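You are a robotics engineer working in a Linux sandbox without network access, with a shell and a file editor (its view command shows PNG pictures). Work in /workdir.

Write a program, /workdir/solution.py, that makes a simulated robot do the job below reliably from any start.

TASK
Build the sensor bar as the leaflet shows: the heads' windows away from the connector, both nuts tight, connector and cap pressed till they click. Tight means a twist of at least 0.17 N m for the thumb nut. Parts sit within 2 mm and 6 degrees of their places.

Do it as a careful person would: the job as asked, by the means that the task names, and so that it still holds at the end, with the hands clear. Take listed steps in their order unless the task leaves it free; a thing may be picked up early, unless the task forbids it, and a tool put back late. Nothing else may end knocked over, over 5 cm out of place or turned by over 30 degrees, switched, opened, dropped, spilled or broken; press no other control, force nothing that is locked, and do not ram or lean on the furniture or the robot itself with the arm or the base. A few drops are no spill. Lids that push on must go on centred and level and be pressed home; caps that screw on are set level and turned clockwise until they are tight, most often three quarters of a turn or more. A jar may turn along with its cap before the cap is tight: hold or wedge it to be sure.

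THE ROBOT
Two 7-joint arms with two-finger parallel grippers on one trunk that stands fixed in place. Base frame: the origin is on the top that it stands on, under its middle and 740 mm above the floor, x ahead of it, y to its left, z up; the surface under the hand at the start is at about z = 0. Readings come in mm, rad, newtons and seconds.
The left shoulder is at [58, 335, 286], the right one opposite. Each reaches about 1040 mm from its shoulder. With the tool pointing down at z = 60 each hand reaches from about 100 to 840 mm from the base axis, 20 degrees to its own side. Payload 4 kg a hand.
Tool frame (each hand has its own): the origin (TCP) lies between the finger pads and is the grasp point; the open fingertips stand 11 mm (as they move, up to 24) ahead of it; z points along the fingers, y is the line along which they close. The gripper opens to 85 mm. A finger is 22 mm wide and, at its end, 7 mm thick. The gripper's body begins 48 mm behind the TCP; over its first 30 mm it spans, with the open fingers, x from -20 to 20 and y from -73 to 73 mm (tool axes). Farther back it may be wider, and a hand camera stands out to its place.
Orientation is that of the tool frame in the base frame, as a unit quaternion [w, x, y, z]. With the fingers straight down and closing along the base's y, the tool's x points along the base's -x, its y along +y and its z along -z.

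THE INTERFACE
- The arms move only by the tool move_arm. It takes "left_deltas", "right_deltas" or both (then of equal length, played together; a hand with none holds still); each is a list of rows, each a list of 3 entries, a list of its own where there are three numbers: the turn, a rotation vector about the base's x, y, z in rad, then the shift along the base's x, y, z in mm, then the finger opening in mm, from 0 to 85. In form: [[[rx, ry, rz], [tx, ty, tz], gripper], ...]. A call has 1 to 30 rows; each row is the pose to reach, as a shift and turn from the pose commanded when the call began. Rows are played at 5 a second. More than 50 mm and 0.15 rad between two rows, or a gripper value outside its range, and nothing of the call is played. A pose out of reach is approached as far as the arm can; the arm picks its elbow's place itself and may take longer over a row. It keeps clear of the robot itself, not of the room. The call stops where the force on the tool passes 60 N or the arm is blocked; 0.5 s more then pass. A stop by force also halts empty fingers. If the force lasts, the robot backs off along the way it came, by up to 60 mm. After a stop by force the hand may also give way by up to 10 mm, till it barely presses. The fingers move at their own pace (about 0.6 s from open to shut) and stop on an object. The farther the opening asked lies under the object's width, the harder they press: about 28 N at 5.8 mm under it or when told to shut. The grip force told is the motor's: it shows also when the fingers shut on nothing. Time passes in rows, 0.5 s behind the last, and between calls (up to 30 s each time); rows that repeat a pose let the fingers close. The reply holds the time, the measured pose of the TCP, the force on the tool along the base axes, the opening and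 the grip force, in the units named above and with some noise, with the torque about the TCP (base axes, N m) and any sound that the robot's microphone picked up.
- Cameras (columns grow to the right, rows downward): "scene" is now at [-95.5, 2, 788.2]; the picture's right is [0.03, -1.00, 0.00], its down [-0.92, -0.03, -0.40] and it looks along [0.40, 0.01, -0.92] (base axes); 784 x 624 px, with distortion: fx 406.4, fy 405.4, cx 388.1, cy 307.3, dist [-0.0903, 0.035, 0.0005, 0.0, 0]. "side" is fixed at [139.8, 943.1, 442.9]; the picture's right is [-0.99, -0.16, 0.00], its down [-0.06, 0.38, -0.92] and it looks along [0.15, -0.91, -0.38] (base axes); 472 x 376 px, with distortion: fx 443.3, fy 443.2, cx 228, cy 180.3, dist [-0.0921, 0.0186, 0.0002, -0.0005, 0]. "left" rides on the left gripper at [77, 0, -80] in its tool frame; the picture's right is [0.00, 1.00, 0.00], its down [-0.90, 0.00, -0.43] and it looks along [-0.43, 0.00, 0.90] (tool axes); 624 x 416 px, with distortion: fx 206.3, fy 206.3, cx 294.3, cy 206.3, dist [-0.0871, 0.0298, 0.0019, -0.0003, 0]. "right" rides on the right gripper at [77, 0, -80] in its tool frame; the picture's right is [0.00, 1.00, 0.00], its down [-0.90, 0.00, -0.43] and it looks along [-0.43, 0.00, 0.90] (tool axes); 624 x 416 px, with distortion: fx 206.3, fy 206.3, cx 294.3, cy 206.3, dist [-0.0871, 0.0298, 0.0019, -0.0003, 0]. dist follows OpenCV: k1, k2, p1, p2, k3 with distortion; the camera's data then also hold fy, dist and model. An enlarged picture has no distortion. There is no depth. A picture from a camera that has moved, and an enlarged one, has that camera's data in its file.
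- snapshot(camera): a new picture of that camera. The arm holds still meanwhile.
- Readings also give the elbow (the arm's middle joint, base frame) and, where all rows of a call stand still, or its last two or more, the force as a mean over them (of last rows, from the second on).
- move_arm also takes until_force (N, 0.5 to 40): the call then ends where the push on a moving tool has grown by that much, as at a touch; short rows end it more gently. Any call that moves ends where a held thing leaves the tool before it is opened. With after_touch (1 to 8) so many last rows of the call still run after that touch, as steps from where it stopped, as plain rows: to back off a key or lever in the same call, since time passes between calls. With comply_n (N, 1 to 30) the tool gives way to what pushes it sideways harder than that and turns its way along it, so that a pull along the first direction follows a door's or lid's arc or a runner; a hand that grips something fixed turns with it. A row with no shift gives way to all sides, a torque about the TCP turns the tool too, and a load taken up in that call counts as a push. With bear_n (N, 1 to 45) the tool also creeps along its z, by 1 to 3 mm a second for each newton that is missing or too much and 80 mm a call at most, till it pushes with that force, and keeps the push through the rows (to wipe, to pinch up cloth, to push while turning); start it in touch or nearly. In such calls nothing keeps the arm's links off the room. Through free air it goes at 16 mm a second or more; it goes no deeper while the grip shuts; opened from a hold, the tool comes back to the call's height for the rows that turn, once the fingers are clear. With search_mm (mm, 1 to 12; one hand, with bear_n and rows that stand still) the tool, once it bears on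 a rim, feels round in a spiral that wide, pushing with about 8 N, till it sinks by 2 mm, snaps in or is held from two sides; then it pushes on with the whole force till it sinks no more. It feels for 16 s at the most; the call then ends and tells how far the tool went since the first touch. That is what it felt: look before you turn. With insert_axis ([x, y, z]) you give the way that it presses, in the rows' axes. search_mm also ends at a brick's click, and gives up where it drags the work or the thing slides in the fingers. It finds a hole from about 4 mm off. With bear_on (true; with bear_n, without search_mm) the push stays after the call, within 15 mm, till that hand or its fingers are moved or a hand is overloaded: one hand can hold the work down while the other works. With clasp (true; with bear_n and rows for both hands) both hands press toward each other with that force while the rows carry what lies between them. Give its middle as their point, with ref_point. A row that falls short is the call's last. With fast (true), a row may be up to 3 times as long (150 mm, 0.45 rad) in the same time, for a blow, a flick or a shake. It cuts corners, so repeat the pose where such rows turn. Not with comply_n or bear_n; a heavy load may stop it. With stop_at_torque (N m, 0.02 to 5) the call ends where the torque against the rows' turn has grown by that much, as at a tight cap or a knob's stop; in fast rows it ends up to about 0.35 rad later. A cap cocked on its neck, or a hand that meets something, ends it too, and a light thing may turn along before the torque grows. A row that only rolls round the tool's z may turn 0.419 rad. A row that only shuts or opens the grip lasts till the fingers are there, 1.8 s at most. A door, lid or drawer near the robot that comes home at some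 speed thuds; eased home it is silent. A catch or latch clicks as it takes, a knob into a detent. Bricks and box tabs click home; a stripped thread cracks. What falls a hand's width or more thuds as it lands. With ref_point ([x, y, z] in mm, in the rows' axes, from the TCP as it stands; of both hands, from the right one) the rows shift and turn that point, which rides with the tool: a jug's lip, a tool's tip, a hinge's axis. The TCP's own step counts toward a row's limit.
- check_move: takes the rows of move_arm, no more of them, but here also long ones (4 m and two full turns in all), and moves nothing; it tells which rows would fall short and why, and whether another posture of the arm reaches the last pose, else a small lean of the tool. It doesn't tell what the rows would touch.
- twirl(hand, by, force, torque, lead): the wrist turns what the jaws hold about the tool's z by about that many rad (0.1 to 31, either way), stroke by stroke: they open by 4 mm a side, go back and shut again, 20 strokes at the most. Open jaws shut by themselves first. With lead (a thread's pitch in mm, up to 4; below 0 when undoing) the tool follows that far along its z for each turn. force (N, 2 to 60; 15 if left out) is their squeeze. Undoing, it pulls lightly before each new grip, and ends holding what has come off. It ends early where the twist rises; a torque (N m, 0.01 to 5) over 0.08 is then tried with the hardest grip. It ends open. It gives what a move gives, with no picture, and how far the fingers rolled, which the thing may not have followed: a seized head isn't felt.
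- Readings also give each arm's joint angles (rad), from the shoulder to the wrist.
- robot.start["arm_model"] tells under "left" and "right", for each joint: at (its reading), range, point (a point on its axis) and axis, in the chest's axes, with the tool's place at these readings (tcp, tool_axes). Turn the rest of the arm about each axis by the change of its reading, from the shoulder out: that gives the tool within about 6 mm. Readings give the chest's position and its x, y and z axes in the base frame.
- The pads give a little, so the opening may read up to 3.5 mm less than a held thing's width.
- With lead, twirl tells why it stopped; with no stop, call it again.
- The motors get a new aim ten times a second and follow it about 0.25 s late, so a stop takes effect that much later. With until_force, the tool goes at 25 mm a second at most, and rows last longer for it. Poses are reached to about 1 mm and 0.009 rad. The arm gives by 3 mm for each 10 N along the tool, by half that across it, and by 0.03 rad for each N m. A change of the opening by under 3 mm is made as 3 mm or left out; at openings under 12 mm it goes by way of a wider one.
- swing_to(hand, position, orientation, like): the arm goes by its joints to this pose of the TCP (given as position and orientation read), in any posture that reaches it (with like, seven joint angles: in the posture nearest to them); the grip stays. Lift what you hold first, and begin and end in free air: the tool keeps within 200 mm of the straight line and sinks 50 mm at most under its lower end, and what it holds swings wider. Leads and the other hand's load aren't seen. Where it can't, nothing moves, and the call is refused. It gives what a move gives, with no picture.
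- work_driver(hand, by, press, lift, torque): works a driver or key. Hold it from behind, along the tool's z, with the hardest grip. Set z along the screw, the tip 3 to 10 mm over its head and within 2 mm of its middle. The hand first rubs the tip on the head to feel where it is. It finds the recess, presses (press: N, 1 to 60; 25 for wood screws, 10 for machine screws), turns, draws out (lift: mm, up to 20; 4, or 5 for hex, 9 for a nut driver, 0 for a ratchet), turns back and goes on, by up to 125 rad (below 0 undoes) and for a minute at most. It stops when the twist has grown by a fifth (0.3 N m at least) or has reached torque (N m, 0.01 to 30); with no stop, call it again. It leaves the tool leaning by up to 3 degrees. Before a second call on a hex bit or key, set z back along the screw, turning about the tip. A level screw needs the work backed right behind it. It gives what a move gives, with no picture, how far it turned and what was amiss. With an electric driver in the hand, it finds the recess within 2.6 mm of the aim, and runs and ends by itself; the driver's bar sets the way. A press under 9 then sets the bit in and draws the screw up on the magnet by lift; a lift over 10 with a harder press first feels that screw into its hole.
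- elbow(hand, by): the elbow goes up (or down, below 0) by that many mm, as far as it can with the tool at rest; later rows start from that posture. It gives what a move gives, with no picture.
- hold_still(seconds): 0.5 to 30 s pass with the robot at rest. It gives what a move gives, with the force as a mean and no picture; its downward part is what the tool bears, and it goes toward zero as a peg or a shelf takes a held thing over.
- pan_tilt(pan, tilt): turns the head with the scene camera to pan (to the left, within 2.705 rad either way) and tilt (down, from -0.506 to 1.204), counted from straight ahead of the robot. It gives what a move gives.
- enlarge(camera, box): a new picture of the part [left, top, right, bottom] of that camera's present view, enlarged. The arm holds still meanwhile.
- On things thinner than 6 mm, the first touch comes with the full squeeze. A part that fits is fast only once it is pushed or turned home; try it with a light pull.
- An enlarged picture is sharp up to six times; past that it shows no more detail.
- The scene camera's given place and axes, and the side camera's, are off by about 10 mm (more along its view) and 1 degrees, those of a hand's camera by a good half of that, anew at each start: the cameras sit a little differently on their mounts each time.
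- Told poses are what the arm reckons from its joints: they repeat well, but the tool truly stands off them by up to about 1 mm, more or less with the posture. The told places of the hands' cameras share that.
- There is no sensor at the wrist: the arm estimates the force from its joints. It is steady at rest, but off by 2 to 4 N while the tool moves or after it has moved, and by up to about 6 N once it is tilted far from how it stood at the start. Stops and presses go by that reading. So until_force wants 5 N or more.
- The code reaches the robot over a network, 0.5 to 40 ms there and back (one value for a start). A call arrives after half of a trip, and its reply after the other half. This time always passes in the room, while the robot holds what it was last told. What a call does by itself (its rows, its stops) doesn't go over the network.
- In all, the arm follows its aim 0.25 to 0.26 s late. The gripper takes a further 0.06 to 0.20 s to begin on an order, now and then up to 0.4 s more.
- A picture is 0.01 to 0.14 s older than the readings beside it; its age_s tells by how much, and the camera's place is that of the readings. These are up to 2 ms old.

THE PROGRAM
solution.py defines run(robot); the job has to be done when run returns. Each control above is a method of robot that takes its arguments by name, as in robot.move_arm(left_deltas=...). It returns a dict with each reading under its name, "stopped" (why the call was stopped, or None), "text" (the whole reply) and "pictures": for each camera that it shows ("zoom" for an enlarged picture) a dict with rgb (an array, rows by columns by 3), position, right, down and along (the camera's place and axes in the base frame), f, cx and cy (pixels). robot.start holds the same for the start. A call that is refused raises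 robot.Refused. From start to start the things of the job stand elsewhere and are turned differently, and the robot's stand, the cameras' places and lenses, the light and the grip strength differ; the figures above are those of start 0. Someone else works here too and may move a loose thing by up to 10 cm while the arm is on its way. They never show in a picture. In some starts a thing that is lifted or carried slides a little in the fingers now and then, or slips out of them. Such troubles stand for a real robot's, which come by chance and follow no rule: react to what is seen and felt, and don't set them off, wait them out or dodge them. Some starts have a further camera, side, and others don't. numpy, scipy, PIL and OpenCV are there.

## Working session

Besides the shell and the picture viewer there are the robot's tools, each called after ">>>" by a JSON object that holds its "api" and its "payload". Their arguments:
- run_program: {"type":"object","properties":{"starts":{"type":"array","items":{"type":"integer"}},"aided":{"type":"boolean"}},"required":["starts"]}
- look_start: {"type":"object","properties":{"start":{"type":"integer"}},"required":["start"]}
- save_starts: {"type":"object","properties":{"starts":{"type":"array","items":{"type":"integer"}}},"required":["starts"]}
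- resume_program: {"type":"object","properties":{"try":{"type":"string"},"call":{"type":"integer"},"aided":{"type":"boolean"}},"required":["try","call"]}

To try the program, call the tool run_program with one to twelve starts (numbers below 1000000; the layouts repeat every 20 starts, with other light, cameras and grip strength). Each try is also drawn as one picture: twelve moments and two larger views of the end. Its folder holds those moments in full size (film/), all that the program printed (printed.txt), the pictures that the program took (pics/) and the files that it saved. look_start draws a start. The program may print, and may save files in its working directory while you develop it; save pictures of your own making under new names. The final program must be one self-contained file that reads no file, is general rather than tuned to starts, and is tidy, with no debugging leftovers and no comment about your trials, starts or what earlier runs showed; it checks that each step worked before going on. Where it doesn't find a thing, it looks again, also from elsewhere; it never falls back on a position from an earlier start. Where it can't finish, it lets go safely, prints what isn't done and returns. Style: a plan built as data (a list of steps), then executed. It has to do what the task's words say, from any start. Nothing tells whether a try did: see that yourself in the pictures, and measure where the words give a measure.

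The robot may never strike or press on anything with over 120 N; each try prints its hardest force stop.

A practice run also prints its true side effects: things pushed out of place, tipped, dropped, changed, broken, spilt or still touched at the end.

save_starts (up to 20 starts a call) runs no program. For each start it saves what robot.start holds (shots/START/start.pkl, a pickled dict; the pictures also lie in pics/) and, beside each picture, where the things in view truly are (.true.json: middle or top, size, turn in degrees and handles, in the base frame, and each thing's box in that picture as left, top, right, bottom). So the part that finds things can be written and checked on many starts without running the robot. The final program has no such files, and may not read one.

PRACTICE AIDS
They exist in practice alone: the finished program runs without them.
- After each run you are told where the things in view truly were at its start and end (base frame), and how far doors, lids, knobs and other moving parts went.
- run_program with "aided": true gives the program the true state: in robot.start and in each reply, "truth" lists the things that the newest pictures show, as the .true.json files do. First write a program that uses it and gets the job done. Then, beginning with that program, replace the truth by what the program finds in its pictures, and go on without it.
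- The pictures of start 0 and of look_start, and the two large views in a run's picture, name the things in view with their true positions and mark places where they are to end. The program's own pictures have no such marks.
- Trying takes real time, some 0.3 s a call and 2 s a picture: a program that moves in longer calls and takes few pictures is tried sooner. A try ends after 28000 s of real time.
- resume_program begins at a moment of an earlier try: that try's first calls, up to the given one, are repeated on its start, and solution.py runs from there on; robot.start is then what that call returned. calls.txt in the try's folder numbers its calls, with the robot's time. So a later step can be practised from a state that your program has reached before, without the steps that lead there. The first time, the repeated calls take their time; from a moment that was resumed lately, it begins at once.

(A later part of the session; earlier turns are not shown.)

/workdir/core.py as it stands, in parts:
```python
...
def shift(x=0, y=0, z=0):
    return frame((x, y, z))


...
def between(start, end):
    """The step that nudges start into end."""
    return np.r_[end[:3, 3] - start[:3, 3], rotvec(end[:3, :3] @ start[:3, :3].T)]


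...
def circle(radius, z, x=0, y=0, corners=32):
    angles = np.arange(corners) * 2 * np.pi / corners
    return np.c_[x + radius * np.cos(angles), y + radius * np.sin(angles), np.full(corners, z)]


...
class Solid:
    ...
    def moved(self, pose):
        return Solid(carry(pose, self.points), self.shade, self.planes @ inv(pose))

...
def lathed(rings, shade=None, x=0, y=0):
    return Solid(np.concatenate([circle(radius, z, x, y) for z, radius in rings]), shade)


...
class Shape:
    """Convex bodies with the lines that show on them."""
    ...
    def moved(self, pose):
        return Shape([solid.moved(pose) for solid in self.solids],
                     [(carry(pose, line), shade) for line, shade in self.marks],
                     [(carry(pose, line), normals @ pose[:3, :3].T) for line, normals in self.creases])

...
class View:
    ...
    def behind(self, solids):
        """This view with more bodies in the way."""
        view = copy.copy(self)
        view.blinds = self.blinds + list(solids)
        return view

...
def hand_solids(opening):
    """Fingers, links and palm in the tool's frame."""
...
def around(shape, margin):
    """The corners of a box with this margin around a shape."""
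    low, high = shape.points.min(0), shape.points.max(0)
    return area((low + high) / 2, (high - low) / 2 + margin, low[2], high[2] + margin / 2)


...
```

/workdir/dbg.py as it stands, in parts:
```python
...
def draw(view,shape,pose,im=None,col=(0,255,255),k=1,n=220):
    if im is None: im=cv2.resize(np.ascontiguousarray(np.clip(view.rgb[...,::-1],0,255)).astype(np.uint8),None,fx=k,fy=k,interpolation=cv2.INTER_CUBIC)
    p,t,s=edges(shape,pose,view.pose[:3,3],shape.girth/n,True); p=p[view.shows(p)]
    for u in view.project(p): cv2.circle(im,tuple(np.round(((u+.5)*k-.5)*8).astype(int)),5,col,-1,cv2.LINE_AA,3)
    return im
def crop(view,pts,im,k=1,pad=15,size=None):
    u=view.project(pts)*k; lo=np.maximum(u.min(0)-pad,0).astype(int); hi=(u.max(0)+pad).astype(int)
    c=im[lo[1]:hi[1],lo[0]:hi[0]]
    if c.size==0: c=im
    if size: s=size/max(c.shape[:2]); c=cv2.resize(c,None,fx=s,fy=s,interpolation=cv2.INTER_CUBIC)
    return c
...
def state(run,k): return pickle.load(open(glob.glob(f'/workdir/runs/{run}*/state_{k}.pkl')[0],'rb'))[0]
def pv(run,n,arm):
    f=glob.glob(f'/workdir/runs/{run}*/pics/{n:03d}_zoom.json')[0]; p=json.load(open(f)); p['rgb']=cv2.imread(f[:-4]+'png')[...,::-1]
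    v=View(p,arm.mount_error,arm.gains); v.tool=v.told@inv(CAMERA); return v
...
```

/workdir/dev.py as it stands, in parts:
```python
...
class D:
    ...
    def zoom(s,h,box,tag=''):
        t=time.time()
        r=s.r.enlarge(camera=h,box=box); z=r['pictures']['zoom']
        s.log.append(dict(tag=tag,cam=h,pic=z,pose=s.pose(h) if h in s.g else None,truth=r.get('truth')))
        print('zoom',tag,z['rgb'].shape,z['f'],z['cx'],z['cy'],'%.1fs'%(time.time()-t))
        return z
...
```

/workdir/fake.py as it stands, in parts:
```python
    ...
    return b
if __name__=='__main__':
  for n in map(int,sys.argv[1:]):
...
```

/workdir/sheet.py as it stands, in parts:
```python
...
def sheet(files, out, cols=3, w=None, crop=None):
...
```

```bash
cd /workdir && cat src/h_hands.py src/i_plan.py
```

```text
# ---------------------------------------------------------------- grasps

@dataclass
class Grasp:
    tool: np.ndarray        # the tool's pose when the fingers have shut
    width: float
    lean_after: float       # the tool's lean when it sets the thing down again
    cost: float
    opening: float = 0

    def way_in(self):
        """Where the tool starts, and where it pauses to look."""
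        near = self.tool @ shift(z=-35)
        return [shift(z=70) @ near, near]


def level_way(yaw):
    return np.array([np.cos(yaw), np.sin(yaw), 0])


def tool_at(tips, yaw, lean, width, offset=0):
    """The tool with its fingertips' middle over a point, and their lower corner at its height."""
    lifted = shift(z=np.sin(abs(lean)) * FINGER + np.sin(lean) * -offset)
    return lifted @ above(tips, yaw, lean) @ shift(offset, 0, -fingertip(width))


def top_grasps(thing, leans):
    """Grasps from above, which leave a thing lying the way it does."""
    kind, points = thing.kind, thing.shape.points
    if thing.upright:
        base, tips, first, spacing = thing.pose, (0, 0, kind.hold[0]), 0, 180
    else:
        base, tips, spacing = np.eye(4), np.r_[thing.middle[:2], thing.level + 1.5], 90
        first = heading(thing.pose, 2 * (thing.pose[2, 2] > -0.7))
    if kind.repeat == 0 and abs(thing.pose[2, 2]) > 0.7:
        spacing = 15
    for yaw, lean, offset in itertools.product(first + np.arange(0, 360, spacing) * DEG,
                                               np.array(leans) * DEG, kind.offsets):
        width = kind.hold[1] if thing.upright else np.ptp(points @ level_way(yaw + 90 * DEG))
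        yield Grasp(base @ tool_at(tips, yaw, lean, width, offset), width, lean,
                    0.4 * abs(offset + 12 * lean) + 12 * abs(lean))


def tipping_grasps(thing):
    """Slanting grasps that tip a thing by a quarter turn toward standing upright."""
    kind, points, lying = thing.kind, thing.shape.points, thing.pose[2, 2] > -0.7
    height = kind.tipping[0] if lying else min(kind.tipping[0], 0)
    aheads = [heading(thing.pose, 2) + np.pi] if lying else (
        heading(thing.pose) + np.arange(0, 360, 180 if kind.repeat else 30) * DEG)
    for ahead, lean in itertools.product(aheads, np.array([55, 50, 45, -35, -40, -45]) * DEG):
        way = level_way(ahead)
        width = np.ptp(points @ level_way(ahead + 90 * DEG))
        if lying and not kind.repeat:
            width = kind.tipping[1]
        tips = thing.middle + way * (((points - thing.middle) @ way).max() - height - FINGER * np.cos(lean))
        tips[2] = thing.level + 1
        yield Grasp(tool_at(tips, ahead + np.pi * (lean > 0), lean, width), width,
                    lean - np.sign(lean) * 90 * DEG, 20 * min(abs(lean - 55 * DEG), abs(lean + 25 * DEG)))


def pivot(point, lean):
    """A turn about the y direction through a point."""
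    return frame(point) @ turn(y=lean) @ frame(-point)


def squared(thing, axis):
    """A thing's pose, turned about its middle till it lies flush against a plane across this axis."""
    normal = thing.pose[axis, :3]
    flat = thing.kind.repeat or abs(normal[2]) > 0.7
    face = thing.pose[:3, :3] @ unit(normal * (abs(normal) == abs(normal).max() if flat else (1, 1, 0)))
    spin = unit(np.cross(face, np.eye(3)[axis])) * np.arccos(min(1, face[axis]))
    return nudge(frame(thing.middle), np.r_[0, 0, 0, spin]) @ frame(-thing.middle) @ thing.pose


def landing(arm):
    """The poses of the load and the tool when it is set down at the origin."""
    load = arm.load
    rest = squared(replace(load, pose=above((0, 0, 0), 0, arm.lean) @ load.pose), 2)
    rest = load.kind.lying(frame(axes=rest[:3, :3]))
    tool = rest @ inv(load.pose)
    return rest, shift(z=max(0, 0.8 - carry(tool, hand_points(arm.opening)[0])[:, 2].min())) @ tool


# ---------------------------------------------------------------- handling

# How unsure the pose of a small and of a long thing in the fingers is, in the tool's axes.
HELD = (0.3, 0.2, 1, 0, 0.012, 0), (1.5, 0.7, 1.5, 0.01, 0.04, 0.01)


class Fitter(Bench):
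    """Takes things up and puts them in their places."""

    def passages(self, room, poses, hand):
        """Postures at the first pose from which the tool can move on through the others."""
        for start in room.arm.postures(poses[0]):
            joints = start
            for pose in poses:
                joints = room.arm.solve(pose, joints)
                if joints is None or room.spare(joints, hand) < 0:
                    break
            else:
                yield start

    def roomy(self, thing, grasps, arm):
        """The grasps that have room, each as far open as fits, the best first."""
        room, options = self.room(arm, thing), []
        for grasp in grasps:
            for margin in (5, 2.5):
                opening = grasp.width + 2 * margin
                gap = min(room.gap(carry(grasp.tool, points), needs)
                          for points, needs in map(hand_points, (opening, grasp.width)))
                if gap > 0:
                    failures = sum(angle_between(grasp.tool, tool) < 0.5 for tool in thing.failed)
                    cost = grasp.cost - margin - min(gap, 4) + angle_between(grasp.tool, arm.pose)
                    options.append(replace(grasp, opening=opening, cost=cost + 6 * failures))
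                    break
        return sorted(options, key=lambda grasp: grasp.cost)

    def find_grasp(self, thing, arms, grasps):
        """The best of these grasps that one of the arms can make: arm, grasp, first posture; or None."""
        grasps = self.roomy(thing, grasps, arms[0]) if arms else []
        for arm in arms:
            room = self.room(arm, thing)
            for grasp in grasps:
                poses = grasp.way_in() + [grasp.tool, shift(z=60) @ grasp.tool]
                for joints in self.passages(room, poses, hand_points(grasp.opening)):
                    return arm, grasp, joints
        return None

    def onward_grasp(self, thing, placers):
        """A grasp that takes an upright thing to the bar, or that tips any other."""
        arms = self.nearest_arms(thing.middle)
        if thing.upright:
            return self.find_grasp(thing, [arm for arm in arms if arm in placers], top_grasps(thing, [0]))
        return self.find_grasp(thing, arms, tipping_grasps(thing))

    def take(self, thing, arm, grasp, joints):
        """Takes a thing up."""
        thing.failed.append(grasp.tool)
        arm.grip(grasp.opening)
        self.enter(arm, [joints])
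        views = [arm.look(around(thing.shape, 12))]
        arm.go(grasp.way_in()[1], until_force=12)
        views.append(arm.look(around(thing.shape, 12)))
        found = refine(thing, [view.behind(self.solids(thing)) for view in views[1 - thing.kind.long:]])
        if found.score < 0.3:
            raise Trouble(f"the {thing.name} isn't where it was")
        tool = found.pose @ inv(thing.pose) @ grasp.tool
        arm.go(tool @ shift(z=-22), until_force=8)
        arm.go(tool, 4, until_force=8)
        arm.grip(0)
        if not -4.5 < arm.opening - grasp.width < 2.5:
            raise Trouble(f"the fingers have missed the {thing.name}")
        self.things.remove(thing)
        arm.load = Thing(thing.name, inv(arm.pose) @ found.pose, thing.failed[:-1])
        arm.load.pose = shift(y=-arm.load.middle[1]) @ squared(arm.load, 1)
        if thing.upright and not thing.kind.repeat:
            arm.load.pose = arm.load.pose @ turn(z=-heading(DOWN @ arm.load.pose))
        arm.held, arm.taken, arm.lean = arm.opening, arm.load.pose, grasp.lean_after
        arm.go(shift(z=15) @ arm.aim, 8)

    def view_load(self, arm):
        return arm.look(carry(arm.pose, around(arm.load.shape, 12)))

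    def measure_load(self, arm, views):
        """Finds out how the load sits in the fingers."""
        load, tool = arm.load, views[0].tool
        views = views if load.kind.long else views[:1]
        slides = sorted(itertools.product((0, -5, 5), (0, 4, 8), (0, -0.2, 0.2, -0.4, 0.4)), key=norm)
        for guesses, slack in (slides[:1], HELD[load.kind.long]), (slides, HELD[True]):
            found = max((fit(load.kind.shape, tool @ shift(x, 0, z) @ pivot(load.middle, lean) @ arm.taken,
                             views, slack, 3, tool[:3, :3]) for x, z, lean in guesses), key=SUPPORT)
            if found.score > 0.45:
                break
        if found.score < 0.3:
            raise Trouble(f"the {load.name} isn't seen in the fingers")
        load.pose = inv(tool) @ found.pose
        if load.kind.long or apart(load.pose, arm.taken) > 2:
            arm.taken = load.pose

    def let_go(self, arm, margin=4):
        """Opens the fingers and draws back; gives the thing that was held."""
        thing = replace(arm.load, pose=arm.pose @ arm.load.pose)
        arm.load = None
        self.things.insert(0, thing)
        arm.grip(arm.held + 2 + 2 * margin)
        arm.go(arm.aim @ shift(z=-30), 10)
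        arm.go(shift(z=60) @ arm.aim)
        return thing

    def free_places(self, arm, tool):
        """Frames on the bare bench with room all round, the handiest for this tool pose first."""
        grid = np.array([(x, self.bar[1, 3] + y, 6) for x in range(120, 541, 30) for y in range(-540, 541, 30)])
        strain = np.array([abs(norm(grid[:, :2] - one.foot[:2], axis=1) - 440) for one in self.arms])
        costs = 0.1 * strain[self.arms.index(arm)] + 0.04 * norm(grid - arm.pose[:3, 3], axis=1)
        solids, places = self.solids(), []
        for yaw in np.arange(0, 360, 30) * DEG:
            line = grid[:, None] + np.outer(np.linspace(-0.5, 0.5, 9), arm.load.kind.size * level_way(yaw))
            free = np.min([solid.distance(line.reshape(-1, 3)) for solid in solids], 0).reshape(-1, 9).min(1)
            total = costs + 12 * angle_between(turn(z=yaw) @ tool, arm.pose) - 0.6 * np.minimum(free, 75)
            places += [(cost, shift(x, y) @ turn(z=yaw)) for cost, (x, y, _) in zip(total[free > 30], grid[free > 30])]
        return [place for _, place in sorted(places, key=operator.itemgetter(0))]

    def set_aside(self, arm, placers):
        """Sets the load down on the bare bench, where it is easy to take for one of these arms."""
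        room, options = self.room(arm), []
        rest, tool = landing(arm)
        back = tool @ shift(z=-30)
        for place in self.free_places(arm, tool):
            if sum(apart(place, other) < 70 for other, _ in options) < 2:
                poses = [place @ pose for pose in (shift(z=50) @ tool, tool, back, shift(z=60) @ back)]
                joints = next(self.passages(room, poses, hand_points(arm.opening + 10)), None)
                if joints is not None and self.onward_grasp(Thing(arm.load.name, place @ rest), placers):
                    options.append((place, joints))
            if len(options) == 8:
                break
        options.sort(key=lambda option: arm.effort(option[1]) // 1)
        place = options[self.convey(arm, [joints for _, joints in options])][0]
        self.measure_load(arm, [self.view_load(arm)])
        rest, tool = landing(arm)
        arm.go(shift(z=10) @ place @ tool, 10, until_force=8)
        arm.slide(shift(z=-0.6) @ place @ tool, 2, until_force=5)
        self.let_go(arm).pose = place @ rest

    # at the bar

    def placers(self, step):
        """The arms that reach a step's seat."""
        tips = carry(self.bar @ step.seat, (0, 0, KINDS[step.name].hold[0] + 24))
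        return [arm for arm in self.arms if all(
            any(True for _ in arm.postures(above(tips + (0, 0, rise), heading(self.bar) + yaw)))
            for rise in (0, 110) for yaw in (0, np.pi))]

    def measure_bar(self, arm, views, but=None):
        """Finds out where the bar stands by this arm's reckoning."""
        if arm.load:
            views = [view.behind(arm.load.shape.moved(view.tool).solids) for view in views]
        found = fit(self.built(but), arm.bar, views, (1.5, 1.5, 1, 0.003, 0.003, 0.005), 2.5)
        if found.score < 0.3:
            raise Trouble("the bar isn't seen")
        arm.bar = found.pose

    def view_seat(self, arm, step, high):
        """Views of the whole bar, and close up of a seat with what is up to this high over it."""
        kind = KINDS[step.name]
        end = np.sign(carry(inv(self.bar) @ arm.pose, CAMERA[:3, 3])[0]) * STUDS[1]
        close = area((end, 0), (35, 35), 0, high) if kind.long else area((0, 0), (24, 24), 0, high)
        return [arm.look(carry(self.bar @ step.seat, close)),
                arm.look(carry(self.bar, area((15, 0), (140, 45), 0, 60)))]

    def approach(self, arm, step):
        """Carries the load to over its seat, or beside it if it would hide the bar; gives the seat."""
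        load, room = arm.load, self.room(arm)
        seats = [step.seat @ turn(z=yaw * DEG) for yaw in range(0, 360, load.kind.repeat or 180)]
        seats.sort(key=lambda seat: -(seat @ inv(load.pose))[0, 0] * step.seat[0, 3])
        options = []
        for seat, aside in itertools.product(seats, (-55, 55) if load.kind.long else (0,)):
            poses = [arm.bar @ shift(0, y, step.rise + z) @ seat @ inv(load.pose)
                     for y, z in ((aside, 25), (0, 12), (0, 4))]
            options += [(seat, joints) for joints in itertools.islice(
                self.passages(room, poses, hand_points(arm.opening)), 2)]
        if not step.seat[0, 3]:
            options.sort(key=lambda option: arm.effort(option[1]))
        return options[self.convey(arm, [joints for _, joints in options])][0]

    def line_up(self, arm, step):
        """Brings the load exactly over its seat; gives the tool's pose that seats it."""
        load, seat = arm.load, self.approach(arm, step)
        high = step.rise + 12 + load.kind.shape.points[:, 2].max()
        views = self.view_seat(arm, step, high) if load.kind.long else [self.view_load(arm)]
        self.measure_load(arm, views)
        if load.kind.long:
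            self.measure_bar(arm, views)
        goal = arm.bar @ seat @ inv(load.pose)
        arm.go(shift(z=step.rise + 12) @ goal, 15, until_force=8)
        for _ in range(4):
            views = self.view_seat(arm, step, high)
            self.measure_load(arm, views)
            self.measure_bar(arm, views)
            last, goal = goal, arm.bar @ seat @ inv(load.pose)
            arm.go(shift(z=step.rise + 12) @ goal)
            if apart(last, goal) < 1.5 and angle_between(last, goal) < 0.02:
                break
        return goal

    def put_in(self, arm, step):
        """Lowers the load into its seat, as far as it goes without force."""
        for _ in range(3):
            goal = self.line_up(arm, step)
            arm.go(shift(z=step.rise + 4) @ goal, 4, until_force=8)
            arm.slide(shift(z=step.stop - 1) @ goal, 2, until_force=8)
            if arm.pose[2, 3] - goal[2, 3] > step.stop + 1.5:
                arm.bear(10, search_mm=2)
            if arm.pose[2, 3] - goal[2, 3] < step.stop + 1.5:
                return goal
            arm.go(shift(z=step.rise + 15) @ goal, 10)
        raise Trouble(f"the {step.name} doesn't go in")

    def sits(self, arm, step):
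        """Whether this arm's camera sees a step's part in its place."""
        shape = KINDS[step.name].shape
        views = self.view_seat(arm, step, shape.points[:, 2].max())
        self.measure_bar(arm, [view.behind(step.shape.moved(arm.bar).solids) for view in views], step)
        views = [view.behind(self.built(step).moved(arm.bar).solids) for view in views]
        seat = arm.bar @ step.seat
        found = fit(shape, seat, views, (1, 1, 0.5, 0.02, 0.02, 0.04), 3)
        due, seen = (views[0].project(carry(pose, shape.points)) for pose in (seat, found.pose))
        miss = norm(seen - due, axis=1) / views[0].scale(carry(seat, shape.points))
        return found.score > 0.3 and miss.max() < 2

    def inspect(self, step):
        """Whether a step's part is seen in its place, from one side or another."""
        place = carry(self.bar @ step.seat, KINDS[step.name].shape.points).max(0)
        place[:2] = (self.bar @ step.seat)[:2, 3]
        return any(self.sits(self.face(place, 230, side), step) for side in range(2))

    def fetch(self, step):
        """Gets a step's part into a hand, upright; gives the arm."""
        placers = self.placers(step)
        for _ in range(5):
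            thing = self.locate(step.name)
            onward = self.onward_grasp(thing, placers)
            found = onward or self.find_grasp(thing, self.nearest_arms(thing.middle),
                                              top_grasps(thing, [0, 15, -15, 30, -30]))
            if not found:
                raise Trouble(f"no hand can get at the {step.name}")
            arm, grasp, joints = found
            self.take(thing, arm, grasp, joints)
            if onward and thing.upright:
                return arm
            self.set_aside(arm, placers)
        raise Trouble(f"the {step.name} won't come to hand")

    def do(self, step):
        """Fetches a step's part, fits it, and makes sure that it sits."""
        arm = self.fetch(step)
        arm.clicked = False
        goal = self.put_in(arm, step)
        if step.finish:
            step.finish(arm, goal)
        thing = self.let_go(arm)
        if not (self.sits(arm, step) or self.inspect(step)):
            raise Trouble(f"the {step.name} doesn't sit in its place")
        self.things.remove(thing)
        self.done.append(step)

    def look_over(self):
        """Checks the small parts that lie loose in the bar; any that has shifted is to be done again."""
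        for step in list(itertools.takewhile(lambda step: not KINDS[step.name].long, self.done[::-1])):
            if not step.finish and not self.inspect(step):
                self.done.remove(step)
                self.things.insert(0, Thing(step.name, self.bar @ step.seat))

    def recover(self, carrying):
        """Empties the hands and lifts them clear; a load is carried to the bench, or else put down where it is."""
        for arm in self.arms:
            load = arm.load
            if load and arm.opening < arm.held - 4:
                arm.load = None
                self.things.insert(0, self.fallen(replace(load, pose=arm.pose @ load.pose)))
            elif load and carrying and arm.order == 0:
                self.set_aside(arm, self.arms)
            elif load:
                if arm.order == 0:
                    arm.slide(shift(z=-arm.pose[2, 3]) @ arm.aim, 4, until_force=6)
                self.let_go(arm)
            if arm not in self.parked:
                arm.grip(max(arm.order, min(OPEN, arm.opening + 8)))
                arm.slide(shift(z=max(0, 130 - arm.pose[2, 3])) @ arm.aim, 15, until_force=15)

    def fallen(self, thing):
        """Where a thing is likely to lie that has left the fingers."""
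        x, y, _ = thing.middle
        return replace(thing, pose=shift(x, y) @ turn(z=heading(thing.pose)) @ thing.kind.lying(UPRIGHT))


# ---------------------------------------------------------------- the job

def press(arm, goal):
    """Presses the load home till it clicks."""
    for force in (18, 26, 36):
        if not arm.clicked:
            arm.bear(force)
    if not arm.clicked:
        raise Trouble(f"the {arm.load.name} doesn't click")


def screw(arm, goal):
    """Turns the load down its thread till it is tight: 0.17 N m, and more if the grip allows."""
    for torque in (0.25, 0.25, 0.25, 0.25, 0.22, 0.19):
        if arm.twirl(torque):
            return
        arm.go(shift(z=max(0, goal[2, 3] + 1 - arm.pose[2, 3])) @ arm.aim)
    raise Trouble(f"the {arm.load.name} doesn't get tight")


@dataclass(eq=False)
class Step:
    name: str               # the part
    seat: np.ndarray        # its place in the bar's frame
    entry: float            # the height at which it meets what guides it there
    stop: float = 0         # how far over its seat it comes to rest by itself
    finish: object = None   # what takes it the rest of the way

    @property
    def rise(self):
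        return self.entry - self.seat[2, 3]

    @property
    def shape(self):
        return KINDS[self.name].shape.moved(self.seat)


PLAN = [
    Step("board", shift(0, 0, BASE_TOP), STUD_TOP),
    *[Step("head", shift(x, 0, 26), 29) for x in POCKETS],
    Step("connector", shift(SOCKET, 0, 12.3), 21, 3, press),
    Step("baffle", shift(0, 0, 21), STUD_TOP),
    *[Step(f"{colour} lens", shift(x, 0, 40), 45)
      for colour, x in zip(("red", "green", "yellow", "purple"), SEATS)],
    Step("cover", shift(0, 0, 45), STUD_TOP),
    *[Step("nut", shift(x, 0, 53), STUD_TOP, 6, screw) for x in STUDS],
    Step("cap", shift(SOCKET, 0, 30), 41, 5, press),
]
TRIES = 8       # for each step


def work(fitter):
    """Goes through the plan; a step that fails is cleared up and tried again."""
    tries = collections.Counter()
    while fitter.to_do():
        step = fitter.to_do()[0]
        tries[step] += 1
        if tries[step] > TRIES:
            raise Trouble(f"the {step.name} has failed {TRIES} times")
        try:
            fitter.do(step)
            if any(KINDS[coming.name].long for coming in fitter.to_do()[:1]):
                fitter.look_over()
        except Trouble as trouble:
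            print(f"Trouble with the {step.name}: {trouble}.")
            persist(fitter.recover, (True, True, False))


def run(robot):
    fitter = Fitter(robot)
    try:
        persist(fitter.survey, (0, 30))
        work(fitter)
    except Trouble as trouble:
        print(f"Giving up: {trouble}.")
    finally:
        with contextlib.suppress(Trouble):
            persist(fitter.recover, (True, False))
            for arm in fitter.arms:
                fitter.park(arm)
        left = ", ".join(step.name for step in fitter.to_do())
        print(f"Not fitted: {left}." if left else "The sensor bar is built.")
```

```bash
cd /workdir && cat harness.py drv.py dbg.py tune.py t25.py lg.sh build.sh; ls; ls runs 2>/dev/null | tail -20
```

```text
"""dev only: logging, checkpoints"""
import sys,os,time,pickle,traceback
import core
from dbg import *
LOG=None; T0=time.time(); N=[0]; ROB=None
def log(*a):
    print('%4.0fs c%d'%(time.time()-T0,N[0]),*a,file=LOG,flush=True)
class Rob:
    def __init__(s,r,start=None): s.r=r; s.start=start or r.start; s.Refused=r.Refused; s.truth=None
    def __getattr__(s,n):
        f=getattr(s.r,n)
        def call(**k):
            N[0]+=1
            try: r=f(**k)
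            except s.Refused as e: log('   REFUSED',n,e); raise
            if 'truth' in r and r['truth']: s.truth=r['truth']
            if n in('move_arm','swing_to','twirl','hold_still'):
                side=k.get('hand') or ('left' if 'left_deltas' in k else 'right')
                how={a:b for a,b in k.items() if 'deltas' not in a and a not in('hand','position','orientation','like')}
                t=r['text']; extra=[l for l in t.split('\n') if not l.startswith(('left','right','chest','head','clock'))]
                if n=='twirl': log('twirl',k['torque'],r[side+'_position'],[l for l in t.split('\n') if l.startswith(('fingers','strokes','stopped'))])
                if 'heard' in t: log('HEARD',[l for l in t.split('\n') if 'heard' in l])
                log('     ',n,side,how or '',np.array(r[side+'_position']),'F',np.array(r[side+'_force']),'op',r[side+'_opening'],'t',r['clock'],r['stopped'] or '',' | '.join(extra)[:600] if 0 else '')
            return r
        return call
K=[0]
def wrap(cls,name,show=None):
    f=getattr(cls,name)
    def g(self,*a,**k):
        try: r=f(self,*a,**k)
        except Trouble as e: log('!!',name,e); raise
        if show: log(name,show(self,r,*a))
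        return r
    setattr(cls,name,g)
_fit=core.fit; LAST=[]
def fit2(shape,guess,views,*a,**k):
    r=_fit(shape,guess,views,*a,**k); caller=sys._getframe(1).f_code.co_name
    if caller=='<genexpr>': caller=sys._getframe(2).f_code.co_name
    if caller in('bears_out','refine','measure_load','measure_bar','sits'):
        d=between(guess,r.pose); K[0]+=1
        log('   fit',K[0],caller,'score %.2f sup %.2f'%(r.score,r.support),d[:3],d[3:]/DEG)
        if K[0]<600 and caller!='bears_out': cv2.imwrite('fit_%03d_%s.jpg'%(K[0],caller),np.hstack([cv2.resize(draw(v,shape,r.pose,n=500 if len(shape.solids)>3 else 150),(624,414)) for v in views]))
    return r
core.fit=fit2
wrap(Bench,'update',lambda s,r,t,v,*a:f'{t.name} {r} {pp(t.pose)}')
wrap(Bench,'search',lambda s,r,n,*a:f'{n} '+'; '.join(pp(t.pose) for t in r))
wrap(Bench,'calibrate',lambda s,r,arm,*a:f'{arm.side} {arm.mount_error[:3,3]} {pp(s.bar)}')
wrap(Fitter,'take',lambda s,r,t,arm,g,j:f'{t.name} {arm.side} {pp(g.tool)} w {g.width:.1f} op {g.opening:.1f} cost {g.cost:.1f}')
wrap(Fitter,'measure_load',lambda s,r,arm,v:pp(DOWN@arm.load.pose))
wrap(Fitter,'put_in',lambda s,r,arm,st:f'{st.name} over goal {between(r,arm.pose)[:3]}')
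for n in('set_aside','locate','line_up'): wrap(Fitter,n)
def save(b,tag):
    r=b.robot; b.robot=None
    for a in b.arms: a.robot=None
    pickle.dump((b,r.start,N[0]),open(f'state_{tag}.pkl','wb')); b.robot=r
    for a in b.arms: a.robot=r
    log('== saved',tag)
def begin(robot,state=None):
    global LOG
    LOG=open('log.txt','w')
    if not state: return Fitter(Rob(robot))
    b,st,N[0]=pickle.load(open(state,'rb')); b.robot=Rob(robot,st)
    for a in b.arms:
        a.robot=b.robot
        for k,v in dict(clicked=False,taken=None,lean=0).items(): a.__dict__.setdefault(k,v)
    b.done=[min((p for p in PLAN if p.name==d.name),key=lambda p:apart(p.seat,d.seat)) for d in b.done]
    return b

class Stop(Exception): pass
def main(robot,state,last):
    b=begin(robot,state)
    do=Fitter.do
    def do2(s,step):
        i=PLAN.index(step)
        if i>last: raise Stop
        log('STEP',i,step.name)
        try: do(s,step)
        except Trouble as e: log('TROUBLE',step.name,e); raise
        save(s,i+1)
    Fitter.do=do2
    rec=Fitter.recover
    def rec2(s,c):
        if any(a.load for a in s.arms) or s.to_do(): save(s,'t%d'%N[0])
        log('RECOVER',c); rec(s,c)
    Fitter.recover=rec2
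    sv=Fitter.survey
    def sv2(s,a):
        if not s.things: sv(s,a); save(s,0)
    Fitter.survey=sv2
    def once(r): core.Fitter=Fitter; return b
    core.Fitter=once
    try: core.run(b.robot)
    except Stop: pass
    except Exception as e: log(traceback.format_exc()); print('CRASH',repr(e))
    finally: core.Fitter=Fitter
    log('END')
for n in('sits','inspect'): wrap(Fitter,n,lambda s,r,*a:f'{a[-1].name} {r}')
import sys
state=sys.argv[1] if len(sys.argv)>1 and sys.argv[1]!='-' else None
last=int(sys.argv[2]) if len(sys.argv)>2 else 99
import shutil,time,os
tag=time.strftime('%d%H%M%S'); d=f'/workdir/snap/{tag}'; os.makedirs(d)
for f in('core.py','harness.py','dbg.py'): shutil.copy('/workdir/'+f,d)
open('/workdir/solution.py','w').write(f'''import sys; sys.path[:0]=[{d!r},'/workdir']
import harness
def run(robot):
    harness.main(robot,{state!r},{last})
''')
if state:
    import pickle,core; print('call',pickle.load(open(state,'rb'))[2])
from core import *
import pickle,json,glob,time
from sheet import sheet
np.set_printoptions(precision=2,suppress=True,linewidth=170)
def draw(view,shape,pose,im=None,col=(0,255,255),k=1,n=220):
    if im is None: im=cv2.resize(np.ascontiguousarray(np.clip(view.rgb[...,::-1],0,255)).astype(np.uint8),None,fx=k,fy=k,interpolation=cv2.INTER_CUBIC)
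    p,t,s=edges(shape,pose,view.pose[:3,3],shape.girth/n,True); p=p[view.shows(p)]
    for u in view.project(p): cv2.circle(im,tuple(np.round(((u+.5)*k-.5)*8).astype(int)),5,col,-1,cv2.LINE_AA,3)
    return im
def crop(view,pts,im,k=1,pad=15,size=None):
    u=view.project(pts)*k; lo=np.maximum(u.min(0)-pad,0).astype(int); hi=(u.max(0)+pad).astype(int)
    c=im[lo[1]:hi[1],lo[0]:hi[0]]
    if c.size==0: c=im
    if size: s=size/max(c.shape[:2]); c=cv2.resize(c,None,fx=s,fy=s,interpolation=cv2.INTER_CUBIC)
    return c
def pp(P): return '%s yaw %.1f tilt %.1f'%(P[:3,3],heading(P)/DEG,np.arccos(np.clip(P[2,2],-1,1))/DEG)
def state(run,k): return pickle.load(open(glob.glob(f'/workdir/runs/{run}*/state_{k}.pkl')[0],'rb'))[0]
def pv(run,n,arm):
    f=glob.glob(f'/workdir/runs/{run}*/pics/{n:03d}_zoom.json')[0]; p=json.load(open(f)); p['rgb']=cv2.imread(f[:-4]+'png')[...,::-1]
    v=View(p,arm.mount_error,arm.gains); v.tool=v.told@inv(CAMERA); return v
def flatim(v,plane,half,grain,tick=5,gain=1):
    im=np.ascontiguousarray(np.clip(v.flat(plane,half,grain)[0]*gain,0,255).astype(np.uint8)[::-1,:,::-1]); h,w=im.shape[:2]
    for x in np.arange(-int(half[0]/tick),int(half[0]/tick)+1)*tick:
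        for y in np.arange(-int(half[1]/tick),int(half[1]/tick)+1)*tick:
            cv2.circle(im,(int(round(w//2+x/grain)),int(round(h//2-y/grain))),1 if x or y else 2,(0,255,255),-1)
    return im
Shape.creases=[]
from dbg import *
def tune(make,p0,sets,slack,rng=1.0,sig=.15,rounds=3,fixed=()):
    p=dict(p0)
    def cost(p):
        sh=make(**p); tot=[]
        for g,vs in sets:
            f=fit(sh,g,vs,slack,reach=1.2)
            for v in vs:
                _,_,o,c,_=measure(sh,f.pose,v,.5); tot.append(np.mean(c*np.exp(-(o/sig)**2)))
        return np.mean(tot)
    for r in range(rounds):
        for k in p:
            if k in fixed: continue
            xs=p[k]+np.linspace(-rng,rng,9)/(1+2*r); cs=[cost({**p,k:x}) for x in xs]; p[k]=round(float(xs[np.argmax(cs)]),2)
        print(p,max(cs),flush=True)
    return p
from tune import *
b=state('019',5); arm=b.arms[0]
def V(r,n,op): v=pv(r,n,arm); return v.behind([s.moved(v.tool) for s in hand_solids(op)])
N=sorted(int(f.split('/')[-1][:3]) for f in glob.glob('runs/020*/pics/*zoom.png'))
def make(sr,f0,f1,fr,br,h,tr,dr,dz,c):
    return Shape([lathed([(0, sr-1), (1, sr), (f0, sr)], -BLUE), lathed([(f0, fr), (f1, fr)], -BLUE), lathed([(f1, br), (h-c, br), (h, br-c)], -BLUE)],
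    [(circle(dr, h+dz), DARK)],[(circle(radius, z), np.zeros((0, 3))) for z, radius in ((0, sr-1), (f0, fr), (f1, fr))])
p0=dict(sr=6,f0=8.5,f1=13.6,fr=9.5,br=5.8,h=28,tr=0,dr=4.5,dz=0,c=.8)
ly=shift(423.8,10.6,9.5)@turn(z=144.6*DEG)@turn(x=-np.pi/2)
if ly[0,2]>0: ly=ly@turn(x=np.pi)
up=shift(480,276.1,0)
sets=[(ly,[V('020',N[1],23)]),(ly,[V('020',N[2],22)]),(ly,[V('020',N[3],22)]),(up,[V('020',N[6],22)]),(up,[V('020',N[7],22)]),(up,[V('020',N[8],22)])]
for n in N[9],N[10],N[12]:
    v=V('020',n,11.9); sets.append((v.tool@DOWN@shift(.6,0,-38.8),[v]))
ly2=shift(423.8,10.6,9.5)@turn(z=54.6*DEG)@turn(y=-np.pi/2)
sets+=[(ly2,[V('019',310,23)]),(ly2,[V('019',308,23)])]
for i in range(3): sets[i]=(ly2,sets[i][1])
S=(2,2,.1,.002,.002,.01)
def rep(p):
  sh=make(**p); ims=[]
  for g,vs in sets:
    f0=fit(sh,g,vs,S,2)
    f=fit(sh,f0.pose,vs,(2,2,2,.002,.002,.01),2); d=between(g,f.pose); print('%.2f %.2f'%(f0.score,f.score),between(g,f0.pose)[:3],d[:3],d[3:]/DEG)
    ims.append(crop(vs[0],around(sh.moved(g),2),draw(vs[0],sh,f0.pose,k=3,n=60),k=3,size=400,pad=0))
  sheet(ims,'v/a.jpg',4)
rep(p0)
p=tune(make,p0,sets,S,rng=.6,rounds=2,fixed=('tr','dz','h'),sig=.15); rep(p)
#!/bin/bash
# lg.sh RUN [all]
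f=$(ls -d /workdir/runs/$1*/log.txt | head -1)
if [ -z "$2" ]; then grep -v "^ *[0-9]*s c[0-9]*       " $f; else cat $f; fi | sed -E 's/^ *[0-9]+s //; s/  +/ /g; s/the force on the tool changed by as much as was asked; the commanded pose now lies on the row.s line, as far along as the tool got/TOUCH/g' | cut -c1-${W:-200}
#!/bin/bash
cd /workdir; cat src/[a-z]_*.py > core.py
E5.pkl
__pycache__
ba.py
ba2.py
build.sh
core.py
data.py
dbg.py
dev.py
drv.py
dump.py
ed.py
fake.py
fakeall.sh
geo.py
harness.py
kin.py
lg.sh
m1.py
m2.py
pics
runs
sheet.py
shots
snap
solution.py
src
src_old1
src_old2
start0
t1.py
t10.py
t11.py
t12.py
t13.py
t14.py
t15.py
t16.py
t17.py
t18.py
t19.py
t2.py
t20.py
t21.py
t22.py
t23.py
t24.py
t25.py
t26.py
t27.py
t3.py
t4.py
t5.py
t6.py
t7.py
t8.py
t9.py
tsurvey.py
tune.py
v
018_start1
019_start1
020_start1
021_start1
022_start1
023_start1
024_start1
025_start1
026_start1
027_start1
028_start100
028_start108
028_start110
028_start115
029_start100
029_start104
029_start107
029_start108
029_start110
029_start115
```

```bash
cd /workdir && for r in 029_start100 029_start108; do ls runs/$r/pics | tail -8; ./lg.sh $r | awk '/STEP 11/{p=1} /STEP 13/{p=0} p' | head -70; done; du -sh runs; df -h . | tail -1
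```

```text
681_zoom.json
681_zoom.png
682_zoom.json
682_zoom.png
691_zoom.json
691_zoom.png
692_zoom.json
692_zoom.png
c515 STEP 11 cover
c517 fit 236 bears_out score 0.82 sup 0.68 [0.92 1.85 0.03] [ 0.04 0.02 -0.08]
c517 update cover True [211.04 317.13 12. ] yaw 114.7 tilt 0.0
c518 search cover [211.53 318.37 12. ] yaw 114.7 tilt 0.0
c518 fit 237 bears_out score 0.91 sup 0.74 [0.01 0.27 0.13] [0.17 0.08 0.05]
c518 update cover True [211.53 318.37 12. ] yaw 114.7 tilt 0.0
c518 fit 238 refine score 0.91 sup 0.74 [0.01 0.27 0.13] [0.17 0.08 0.05]
c518 fit 239 refine score 0.95 sup 0.77 [ 0.11 1.18 -1.79] [ 0.92 -0.35 0.21]
c523 fit 240 refine score 0.98 sup 1.39 [-0.22 -0.51 0.52] [ 0.14 0.04 -0.03]
c523 fit 241 refine score 0.98 sup 1.38 [ 0.1 -0.04 0.25] [ 0.26 -0.69 0.01]
c527 take cover right [211.53 318.37 35.52] yaw -65.3 tilt 180.0 w 40.0 op 50.0 cost -5.0
c533 fit 242 measure_load score 0.79 sup 0.66 [-0.12 -0.05 0.4 ] [-0.22 -0.09 0.1 ]
c533 measure_load [ -0.25 0.12 -22.93] yaw 0.1 tilt 0.1
c533 fit 243 measure_bar score 0.67 sup 0.80 [ 0.04 -0.33 0.16] [-0.11 -0.14 -0.11]
c536 fit 244 measure_load score 0.70 sup 0.68 [ 0.08 -0.08 -0.14] [ 0.21 -0.18 0.04]
c536 measure_load [ -0.33 0.04 -23.07] yaw 0.1 tilt 0.3
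c536 fit 245 measure_bar score 0.76 sup 0.75 [ 0.13 -0.03 0.09] [-0.04 -0.08 0.04]
c539 put_in cover over goal [0.16 0.56 0.88]
c544 fit 246 measure_bar score 0.74 sup 0.92 [0.38 0.4 0.03] [-0.01 0.05 -0.07]
c544 fit 247 sits score 0.62 sup 0.53 [-0.56 -0.03 0.44] [0.14 0.26 0.19]
c544 sits cover True
c544 == saved 12
c544 STEP 12 nut
c546 fit 248 bears_out score 0.66 sup 0.83 [ 0.13 0.6 -0.08] [ 0. -0. -1.18]
c546 update nut True [208.81 19. 0. ] yaw 0.7 tilt 0.0
c547 search nut [208.15 19.95 0. ] yaw 0.6 tilt 0.0
c547 fit 249 bears_out score 0.61 sup 0.75 [ 0.17 -0.15 -0.03] [0.04 0.03 1.85]
c547 update nut True [208.15 19.95 0. ] yaw 0.6 tilt 0.0
c547 fit 250 refine score 0.61 sup 0.75 [ 0.17 -0.15 -0.03] [0.04 0.03 1.85]
c547 fit 251 refine score 0.69 sup 0.87 [-2.91 2.58 -4.37] [ 2.79 4.27 -2.64]
c552 fit 252 refine score 0.63 sup 0.78 [ 0.15 0.03 -0.19] [ 0.04 0.03 -0.96]
c552 fit 253 refine score 0.74 sup 0.94 [-1.6 1.42 -2.11] [ 2.91 3.37 -1.93]
c556 take nut right [208.15 19.95 30.06] yaw -44.4 tilt 180.0 w 24.0 op 34.0 cost -9.0
c561 fit 254 measure_load score 0.58 sup 0.61 [0.04 0.03 0.57] [-0.71 -0. -0.01]
c561 measure_load [ -0.07 0.04 -28.8 ] yaw -0.0 tilt 0.9
c564 fit 255 measure_load score 0.57 sup 0.60 [ 0.27 -0.03 0.44] [-0.81 0. -0.01]
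c564 measure_load [ -0.01 0.27 -28.94] yaw -0.0 tilt 1.0
c564 fit 256 measure_bar score 0.65 sup 0.61 [-0.32 -0.52 0.45] [-0.33 -0.01 0.01]
c567 put_in nut over goal [ 0.68 -0.06 5.83]
c568 twirl 0.25 [314.0, 146.5, 83.0] ['fingers rolled: 16.581', 'strokes: 6']
c570 twirl 0.25 [314.9, 146.9, 79.1] ['fingers rolled: 15.533', 'strokes: 6']
c572 twirl 0.25 [315.1, 146.9, 81.5] ['fingers rolled: 5.812', 'strokes: 4', 'stopped: the twist at the wrist rose to the torque asked for']
c577 fit 257 measure_bar score 0.74 sup 0.96 [ 0.05 0.54 -0.49] [0.29 0.72 0.12]
c577 fit 258 sits score 0.84 sup 1.03 [ 0.16 0.28 -1.12] [-1.09 0.63 -1.76]
c577 sits nut True
c577 == saved 13
697_zoom.json
697_zoom.png
708_zoom.json
708_zoom.png
710_zoom.json
710_zoom.png
711_zoom.json
711_zoom.png
c561 STEP 11 cover
c563 fit 222 bears_out score 0.94 sup 0.81 [-0.3 -0.45 -0.05] [-0.03 0. -0.06]
c563 update cover True [220.64 309.46 12. ] yaw 69.4 tilt 0.0
c564 search cover [220.06 308.19 12. ] yaw 69.4 tilt 0.0
c564 fit 223 bears_out score 0.95 sup 0.82 [-0.02 0.24 0.23] [ 0.13 -0.07 -0.04]
c564 update cover True [220.06 308.19 12. ] yaw 69.4 tilt 0.0
c564 fit 224 refine score 0.95 sup 0.82 [-0.02 0.24 0.23] [ 0.13 -0.07 -0.04]
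c564 fit 225 refine score 0.94 sup 0.81 [-0.14 2.01 -3.11] [ 1.07 0.51 -0.22]
c571 fit 226 refine score 0.94 sup 1.32 [-0.11 -0.16 0.68] [-0. -0.01 0.07]
c571 fit 227 refine score 0.94 sup 1.31 [-0.05 -0.1 0.61] [-0.31 0.06 -0.02]
c575 take cover right [220.06 308.19 35.52] yaw -110.6 tilt 180.0 w 40.0 op 50.0 cost -5.0
c583 fit 228 measure_load score 0.76 sup 0.61 [-0.03 0.14 0.49] [0.14 0.02 0.04]
c583 measure_load [ -0.25 -0.03 -22.61] yaw 0.0 tilt 0.1
c583 fit 229 measure_bar score 0.64 sup 0.66 [ 0.34 -0.1 0.15] [-0.03 -0.17 -0.07]
c586 fit 230 measure_load score 0.60 sup 0.53 [ 0.29 -0.07 0.19] [-0.11 -0.44 0.16]
c586 measure_load [ -0.18 0.26 -22.42] yaw 0.2 tilt 0.4
c586 fit 231 measure_bar score 0.93 sup 0.74 [ 0.14 -0.01 -0.28] [ 0.07 -0.04 -0.1 ]
c589 put_in cover over goal [ 0.5 -0.27 1.14]
c594 fit 232 measure_bar score 0.81 sup 0.88 [-0.15 0.1 -0.14] [ 0.05 -0.09 -0.02]
c594 fit 233 sits score 0.75 sup 0.62 [-0.04 -0.02 0.45] [-0.36 0.05 -0.29]
c594 sits cover True
c594 == saved 12
c594 STEP 12 nut
c603 fit 234 bears_out score 0.70 sup 0.88 [ 0.41 0.25 -0.1 ] [-0.01 -0. 0.4 ]
c603 update nut True [166.2 -46.95 0. ] yaw -3.1 tilt 0.0
c604 search nut [166.34 -47.21 0. ] yaw -5.4 tilt 0.0
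c604 fit 235 bears_out score 0.60 sup 0.75 [ 0.17 -0.01 -0.02] [-0. 0.04 1.33]
c604 update nut True [166.34 -47.21 0. ] yaw -5.4 tilt 0.0
c604 fit 236 refine score 0.60 sup 0.75 [ 0.17 -0.01 -0.02] [-0. 0.04 1.33]
c604 fit 237 refine score 0.70 sup 0.88 [-4.26 -0.23 -4.28] [0.12 6.19 5.04]
c609 fit 238 refine score 0.67 sup 0.84 [-0.09 0.18 -0.11] [ 0.05 0.04 -5.15]
c609 fit 239 refine score 0.72 sup 0.91 [-2.75 0.13 -2.29] [0.22 5.37 0.35]
c613 take nut left [166.34 -47.21 30.06] yaw -5.4 tilt 180.0 w 24.0 op 34.0 cost -8.9
c618 fit 240 measure_load score 0.55 sup 0.56 [0.02 0.02 0.62] [-0.73 0. 0.01]
c618 measure_load [ -0.54 0.01 -29.38] yaw -0.0 tilt 0.7
c621 fit 241 measure_load score 0.56 sup 0.58 [0.2 0.05 0.57] [-0.71 -0. 0. ]
c621 measure_load [ -0.59 0.2 -29.43] yaw -0.0 tilt 0.7
c621 fit 242 measure_bar score 0.70 sup 0.67 [ 0.19 -1.06 -0.3 ] [-0.06 -0.01 -0.08]
c624 put_in nut over goal [-0.51 0.16 5.68]
c625 twirl 0.25 [315.1, 45.9, 86.0] ['fingers rolled: 17.977', 'strokes: 6']
c627 twirl 0.25 [315.7, 45.8, 83.3] ['fingers rolled: 16.581', 'strokes: 6']
c629 twirl 0.25 [315.3, 46.6, 84.4] ['fingers rolled: 3.368', 'strokes: 4', 'stopped: the twist at the wrist rose to the torque asked for']
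c634 fit 243 measure_bar score 0.74 sup 1.28 [-0.32 0.87 0.42] [-0.09 -0.13 0.06]
c634 fit 244 sits score 0.86 sup 1.06 [-0.13 0.07 -0.45] [-0.38 0.58 -0.59]
c634 sits nut True
c634 == saved 13
2.0G	runs
/dev/vda        252G  3.5G   78G   5% /
```

```bash
cd /workdir && export OMP_NUM_THREADS=1 OPENBLAS_NUM_THREADS=1; ls runs/029_start100/pics | grep png | tail -32 | tr '\n' ' '; echo;  ls runs/029_start108/pics | grep png | tail -32| tr '\n' ' '; cat > t28.py <<'E'
from dbg import *
import re
ims=[]
for run,lo,hi in (('029_start100',546,640),('029_start108',603,700)):
    N=[int(f.split('/')[-1][:3]) for f in sorted(glob.glob(f'runs/{run}/pics/*zoom.png'))]
    for n in N:
        if lo<=n<=hi:
            im=cv2.imread(f'runs/{run}/pics/{n:03d}_zoom.png'); im=cv2.resize(im,(312,208),interpolation=cv2.INTER_AREA); cv2.putText(im,f'{run[-3:]} {n}',(3,14),0,.5,(0,255,255)); ims.append(im)
sheet(ims,'v/a.jpg',6)
print(len(ims))
E
python3 t28.py
```

```text
578_zoom.png 580_zoom.png 581_zoom.png 588_zoom.png 589_zoom.png 591_zoom.png 592_zoom.png 595_zoom.png 597_zoom.png 607_zoom.png 609_zoom.png 610_zoom.png 624_zoom.png 625_zoom.png 627_zoom.png 628_zoom.png 631_zoom.png 633_zoom.png 642_zoom.png 644_zoom.png 645_zoom.png 659_zoom.png 660_zoom.png 662_zoom.png 663_zoom.png 666_zoom.png 669_zoom.png 679_zoom.png 681_zoom.png 682_zoom.png 691_zoom.png 692_zoom.png 
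601_zoom.png 602_zoom.png 604_zoom.png 605_zoom.png 607_zoom.png 608_zoom.png 610_zoom.png 611_zoom.png 617_zoom.png 619_zoom.png 630_zoom.png 631_zoom.png 633_zoom.png 634_zoom.png 641_zoom.png 642_zoom.png 652_zoom.png 653_zoom.png 656_zoom.png 658_zoom.png 667_zoom.png 669_zoom.png 670_zoom.png 684_zoom.png 685_zoom.png 691_zoom.png 692_zoom.png 695_zoom.png 697_zoom.png 708_zoom.png 710_zoom.png 711_zoom.png 60
```

View /workdir/v/a.jpg

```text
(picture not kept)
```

```bash
cd /workdir && export OMP_NUM_THREADS=1 OPENBLAS_NUM_THREADS=1; grep -E "take nut|measure_load \[|update nut" runs/029_start100/log.txt | tail -12; grep -E "take nut|measure_load \[|update nut" runs/029_start108/log.txt | tail -14;  cat > t29.py <<'E'
from tune import *
sets=[]
def add(run,side,ns,g,op):
    b=state(run,12); arm=b.arms[side]
    for n in ns:
        v=pv(run,n,arm); v=v.behind([s.moved(v.tool) for s in hand_solids(op)])
        sets.append((g(v) if callable(g) else g,[v]))
add('029_start100',1,(592,595,597),shift(208.15,19.95),34)
add('029_start108',0,(653,656,658),shift(166.3,-47.2),34)
held=lambda v:v.tool@DOWN@shift(0,0,-30.06)
add('029_start100',1,(607,609),held,23.6)
add('029_start108',0,(667,669),held,23.6)
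b=state('029_start108',12)
for a in b.arms: print(a.side,a.mount_error[:3,3])
S=(2,2,.1,.002,.002,.01)
def make(r0,r1,hr,h,c):
    return Shape([lathed([(0,r0),(h,r1)],BRASS)],[(circle(hr,h),DARK)],[(circle(r1,h),np.zeros((0,3)))])
def rep(sh):
  ims=[]
  for g,vs in sets:
    f0=fit(sh,g,vs,S,2)
    f=fit(sh,f0.pose,vs,(4,4,4,.1,.1,.01),2); d=between(g,f.pose); print('%.2f %.2f'%(f0.score,f.score),between(g,f0.pose)[:3],d[:3],d[3:]/DEG)
    ims.append(crop(vs[0],around(sh.moved(g),2),draw(vs[0],sh,f0.pose,k=3,n=60),k=3,size=450,pad=0))
  sheet(ims,'v/a.jpg',4)
if __name__=='__main__':
  rep(NUT)
E
python3 t29.py
```

```text
 750s c546 update nut True [208.81  19.     0.  ] yaw 0.7 tilt 0.0
 751s c547 update nut True [208.15  19.95   0.  ] yaw 0.6 tilt 0.0
 757s c556 take nut right [208.15  19.95  30.06] yaw -44.4 tilt 180.0 w 24.0 op 34.0 cost -9.0
 762s c561 measure_load [ -0.07   0.04 -28.8 ] yaw -0.0 tilt 0.9
 764s c564 measure_load [ -0.01   0.27 -28.94] yaw -0.0 tilt 1.0
 951s c579 update nut True [423.2  -72.68   0.  ] yaw -0.8 tilt 0.0
 952s c580 update nut True [422.32 -72.35   0.  ] yaw 0.2 tilt 0.0
 957s c589 take nut right [422.37 -72.34  30.07] yaw -47.7 tilt 179.9 w 24.0 op 34.0 cost -9.0
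 960s c593 measure_load [  0.24   0.33 -29.55] yaw -0.0 tilt 0.4
 962s c596 measure_load [  0.18   0.29 -29.5 ] yaw -0.0 tilt 0.4
1154s c627 measure_load [ -4.78   0.15 -25.16] yaw 0.0 tilt 0.3
1157s c630 measure_load [ -3.84   0.15 -26.97] yaw 0.0 tilt 0.3
 810s c538 measure_load [  1.17   0.14 -33.42] yaw 0.0 tilt 0.8
 812s c541 measure_load [  0.96   0.14 -33.19] yaw 0.0 tilt 0.7
 847s c583 measure_load [ -0.25  -0.03 -22.61] yaw 0.0 tilt 0.1
 850s c586 measure_load [ -0.18   0.26 -22.42] yaw 0.2 tilt 0.4
 866s c603 update nut True [166.2  -46.95   0.  ] yaw -3.1 tilt 0.0
 867s c604 update nut True [166.34 -47.21   0.  ] yaw -5.4 tilt 0.0
 872s c613 take nut left [166.34 -47.21  30.06] yaw -5.4 tilt 180.0 w 24.0 op 34.0 cost -8.9
 875s c618 measure_load [ -0.54   0.01 -29.38] yaw -0.0 tilt 0.7
 877s c621 measure_load [ -0.59   0.2  -29.43] yaw -0.0 tilt 0.7
1073s c640 update nut True [ 434.87 -475.3     0.  ] yaw 0.6 tilt 0.0
1074s c641 update nut True [ 434.74 -475.4     0.  ] yaw -0.4 tilt 0.0
1079s c650 take nut right [ 434.74 -475.4    30.06] yaw -90.4 tilt 180.0 w 24.0 op 34.0 cost -8.3
1086s c656 measure_load [  4.36   0.35 -35.29] yaw -0.0 tilt 3.5
1089s c659 measure_load [  4.31   0.36 -35.23] yaw -0.0 tilt 3.7
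left [-4.76 -6.39 -2.18]
right [  4.38   0.96 -11.55]
0.63 0.70 [ 0.32 -0.16 -0.02] [-2.75  2.43 -4.41] [2.91 4.2  0.05]
0.67 0.72 [ 0.01  0.02 -0.02] [-1.2   0.83 -3.25] [0.67 2.36 0.08]
0.63 0.73 [ 0.22 -0.02 -0.03] [-1.51  1.4  -2.29] [ 2.76  3.66 -0.06]
0.62 0.69 [ 0.2   0.01 -0.01] [-3.96 -0.29 -4.09] [-0.53  6.27  0.14]
0.71 0.72 [ 0.18  0.18 -0.02] [-1.8   0.44 -2.35] [ 0.9   4.63 -0.02]
0.67 0.72 [ 0.04  0.18 -0.01] [-2.81  0.2  -2.46] [-0.17  5.28 -0.01]
0.51 0.67 [-0.15 -0.98  0.01] [ 0.52 -4.66 -3.15] [-4.25 -3.06 -0.09]
0.49 0.65 [-0.16 -1.03  0.01] [ 0.5  -4.73 -3.37] [-3.91 -3.1  -0.09]
0.49 0.69 [-0.06  0.    0.02] [ 0.57 -4.87 -4.07] [-5.51 -2.   -0.04]
0.48 0.66 [0.44 0.16 0.01] [ 0.53 -4.57 -3.84] [-6.05 -0.89 -0.03]
```

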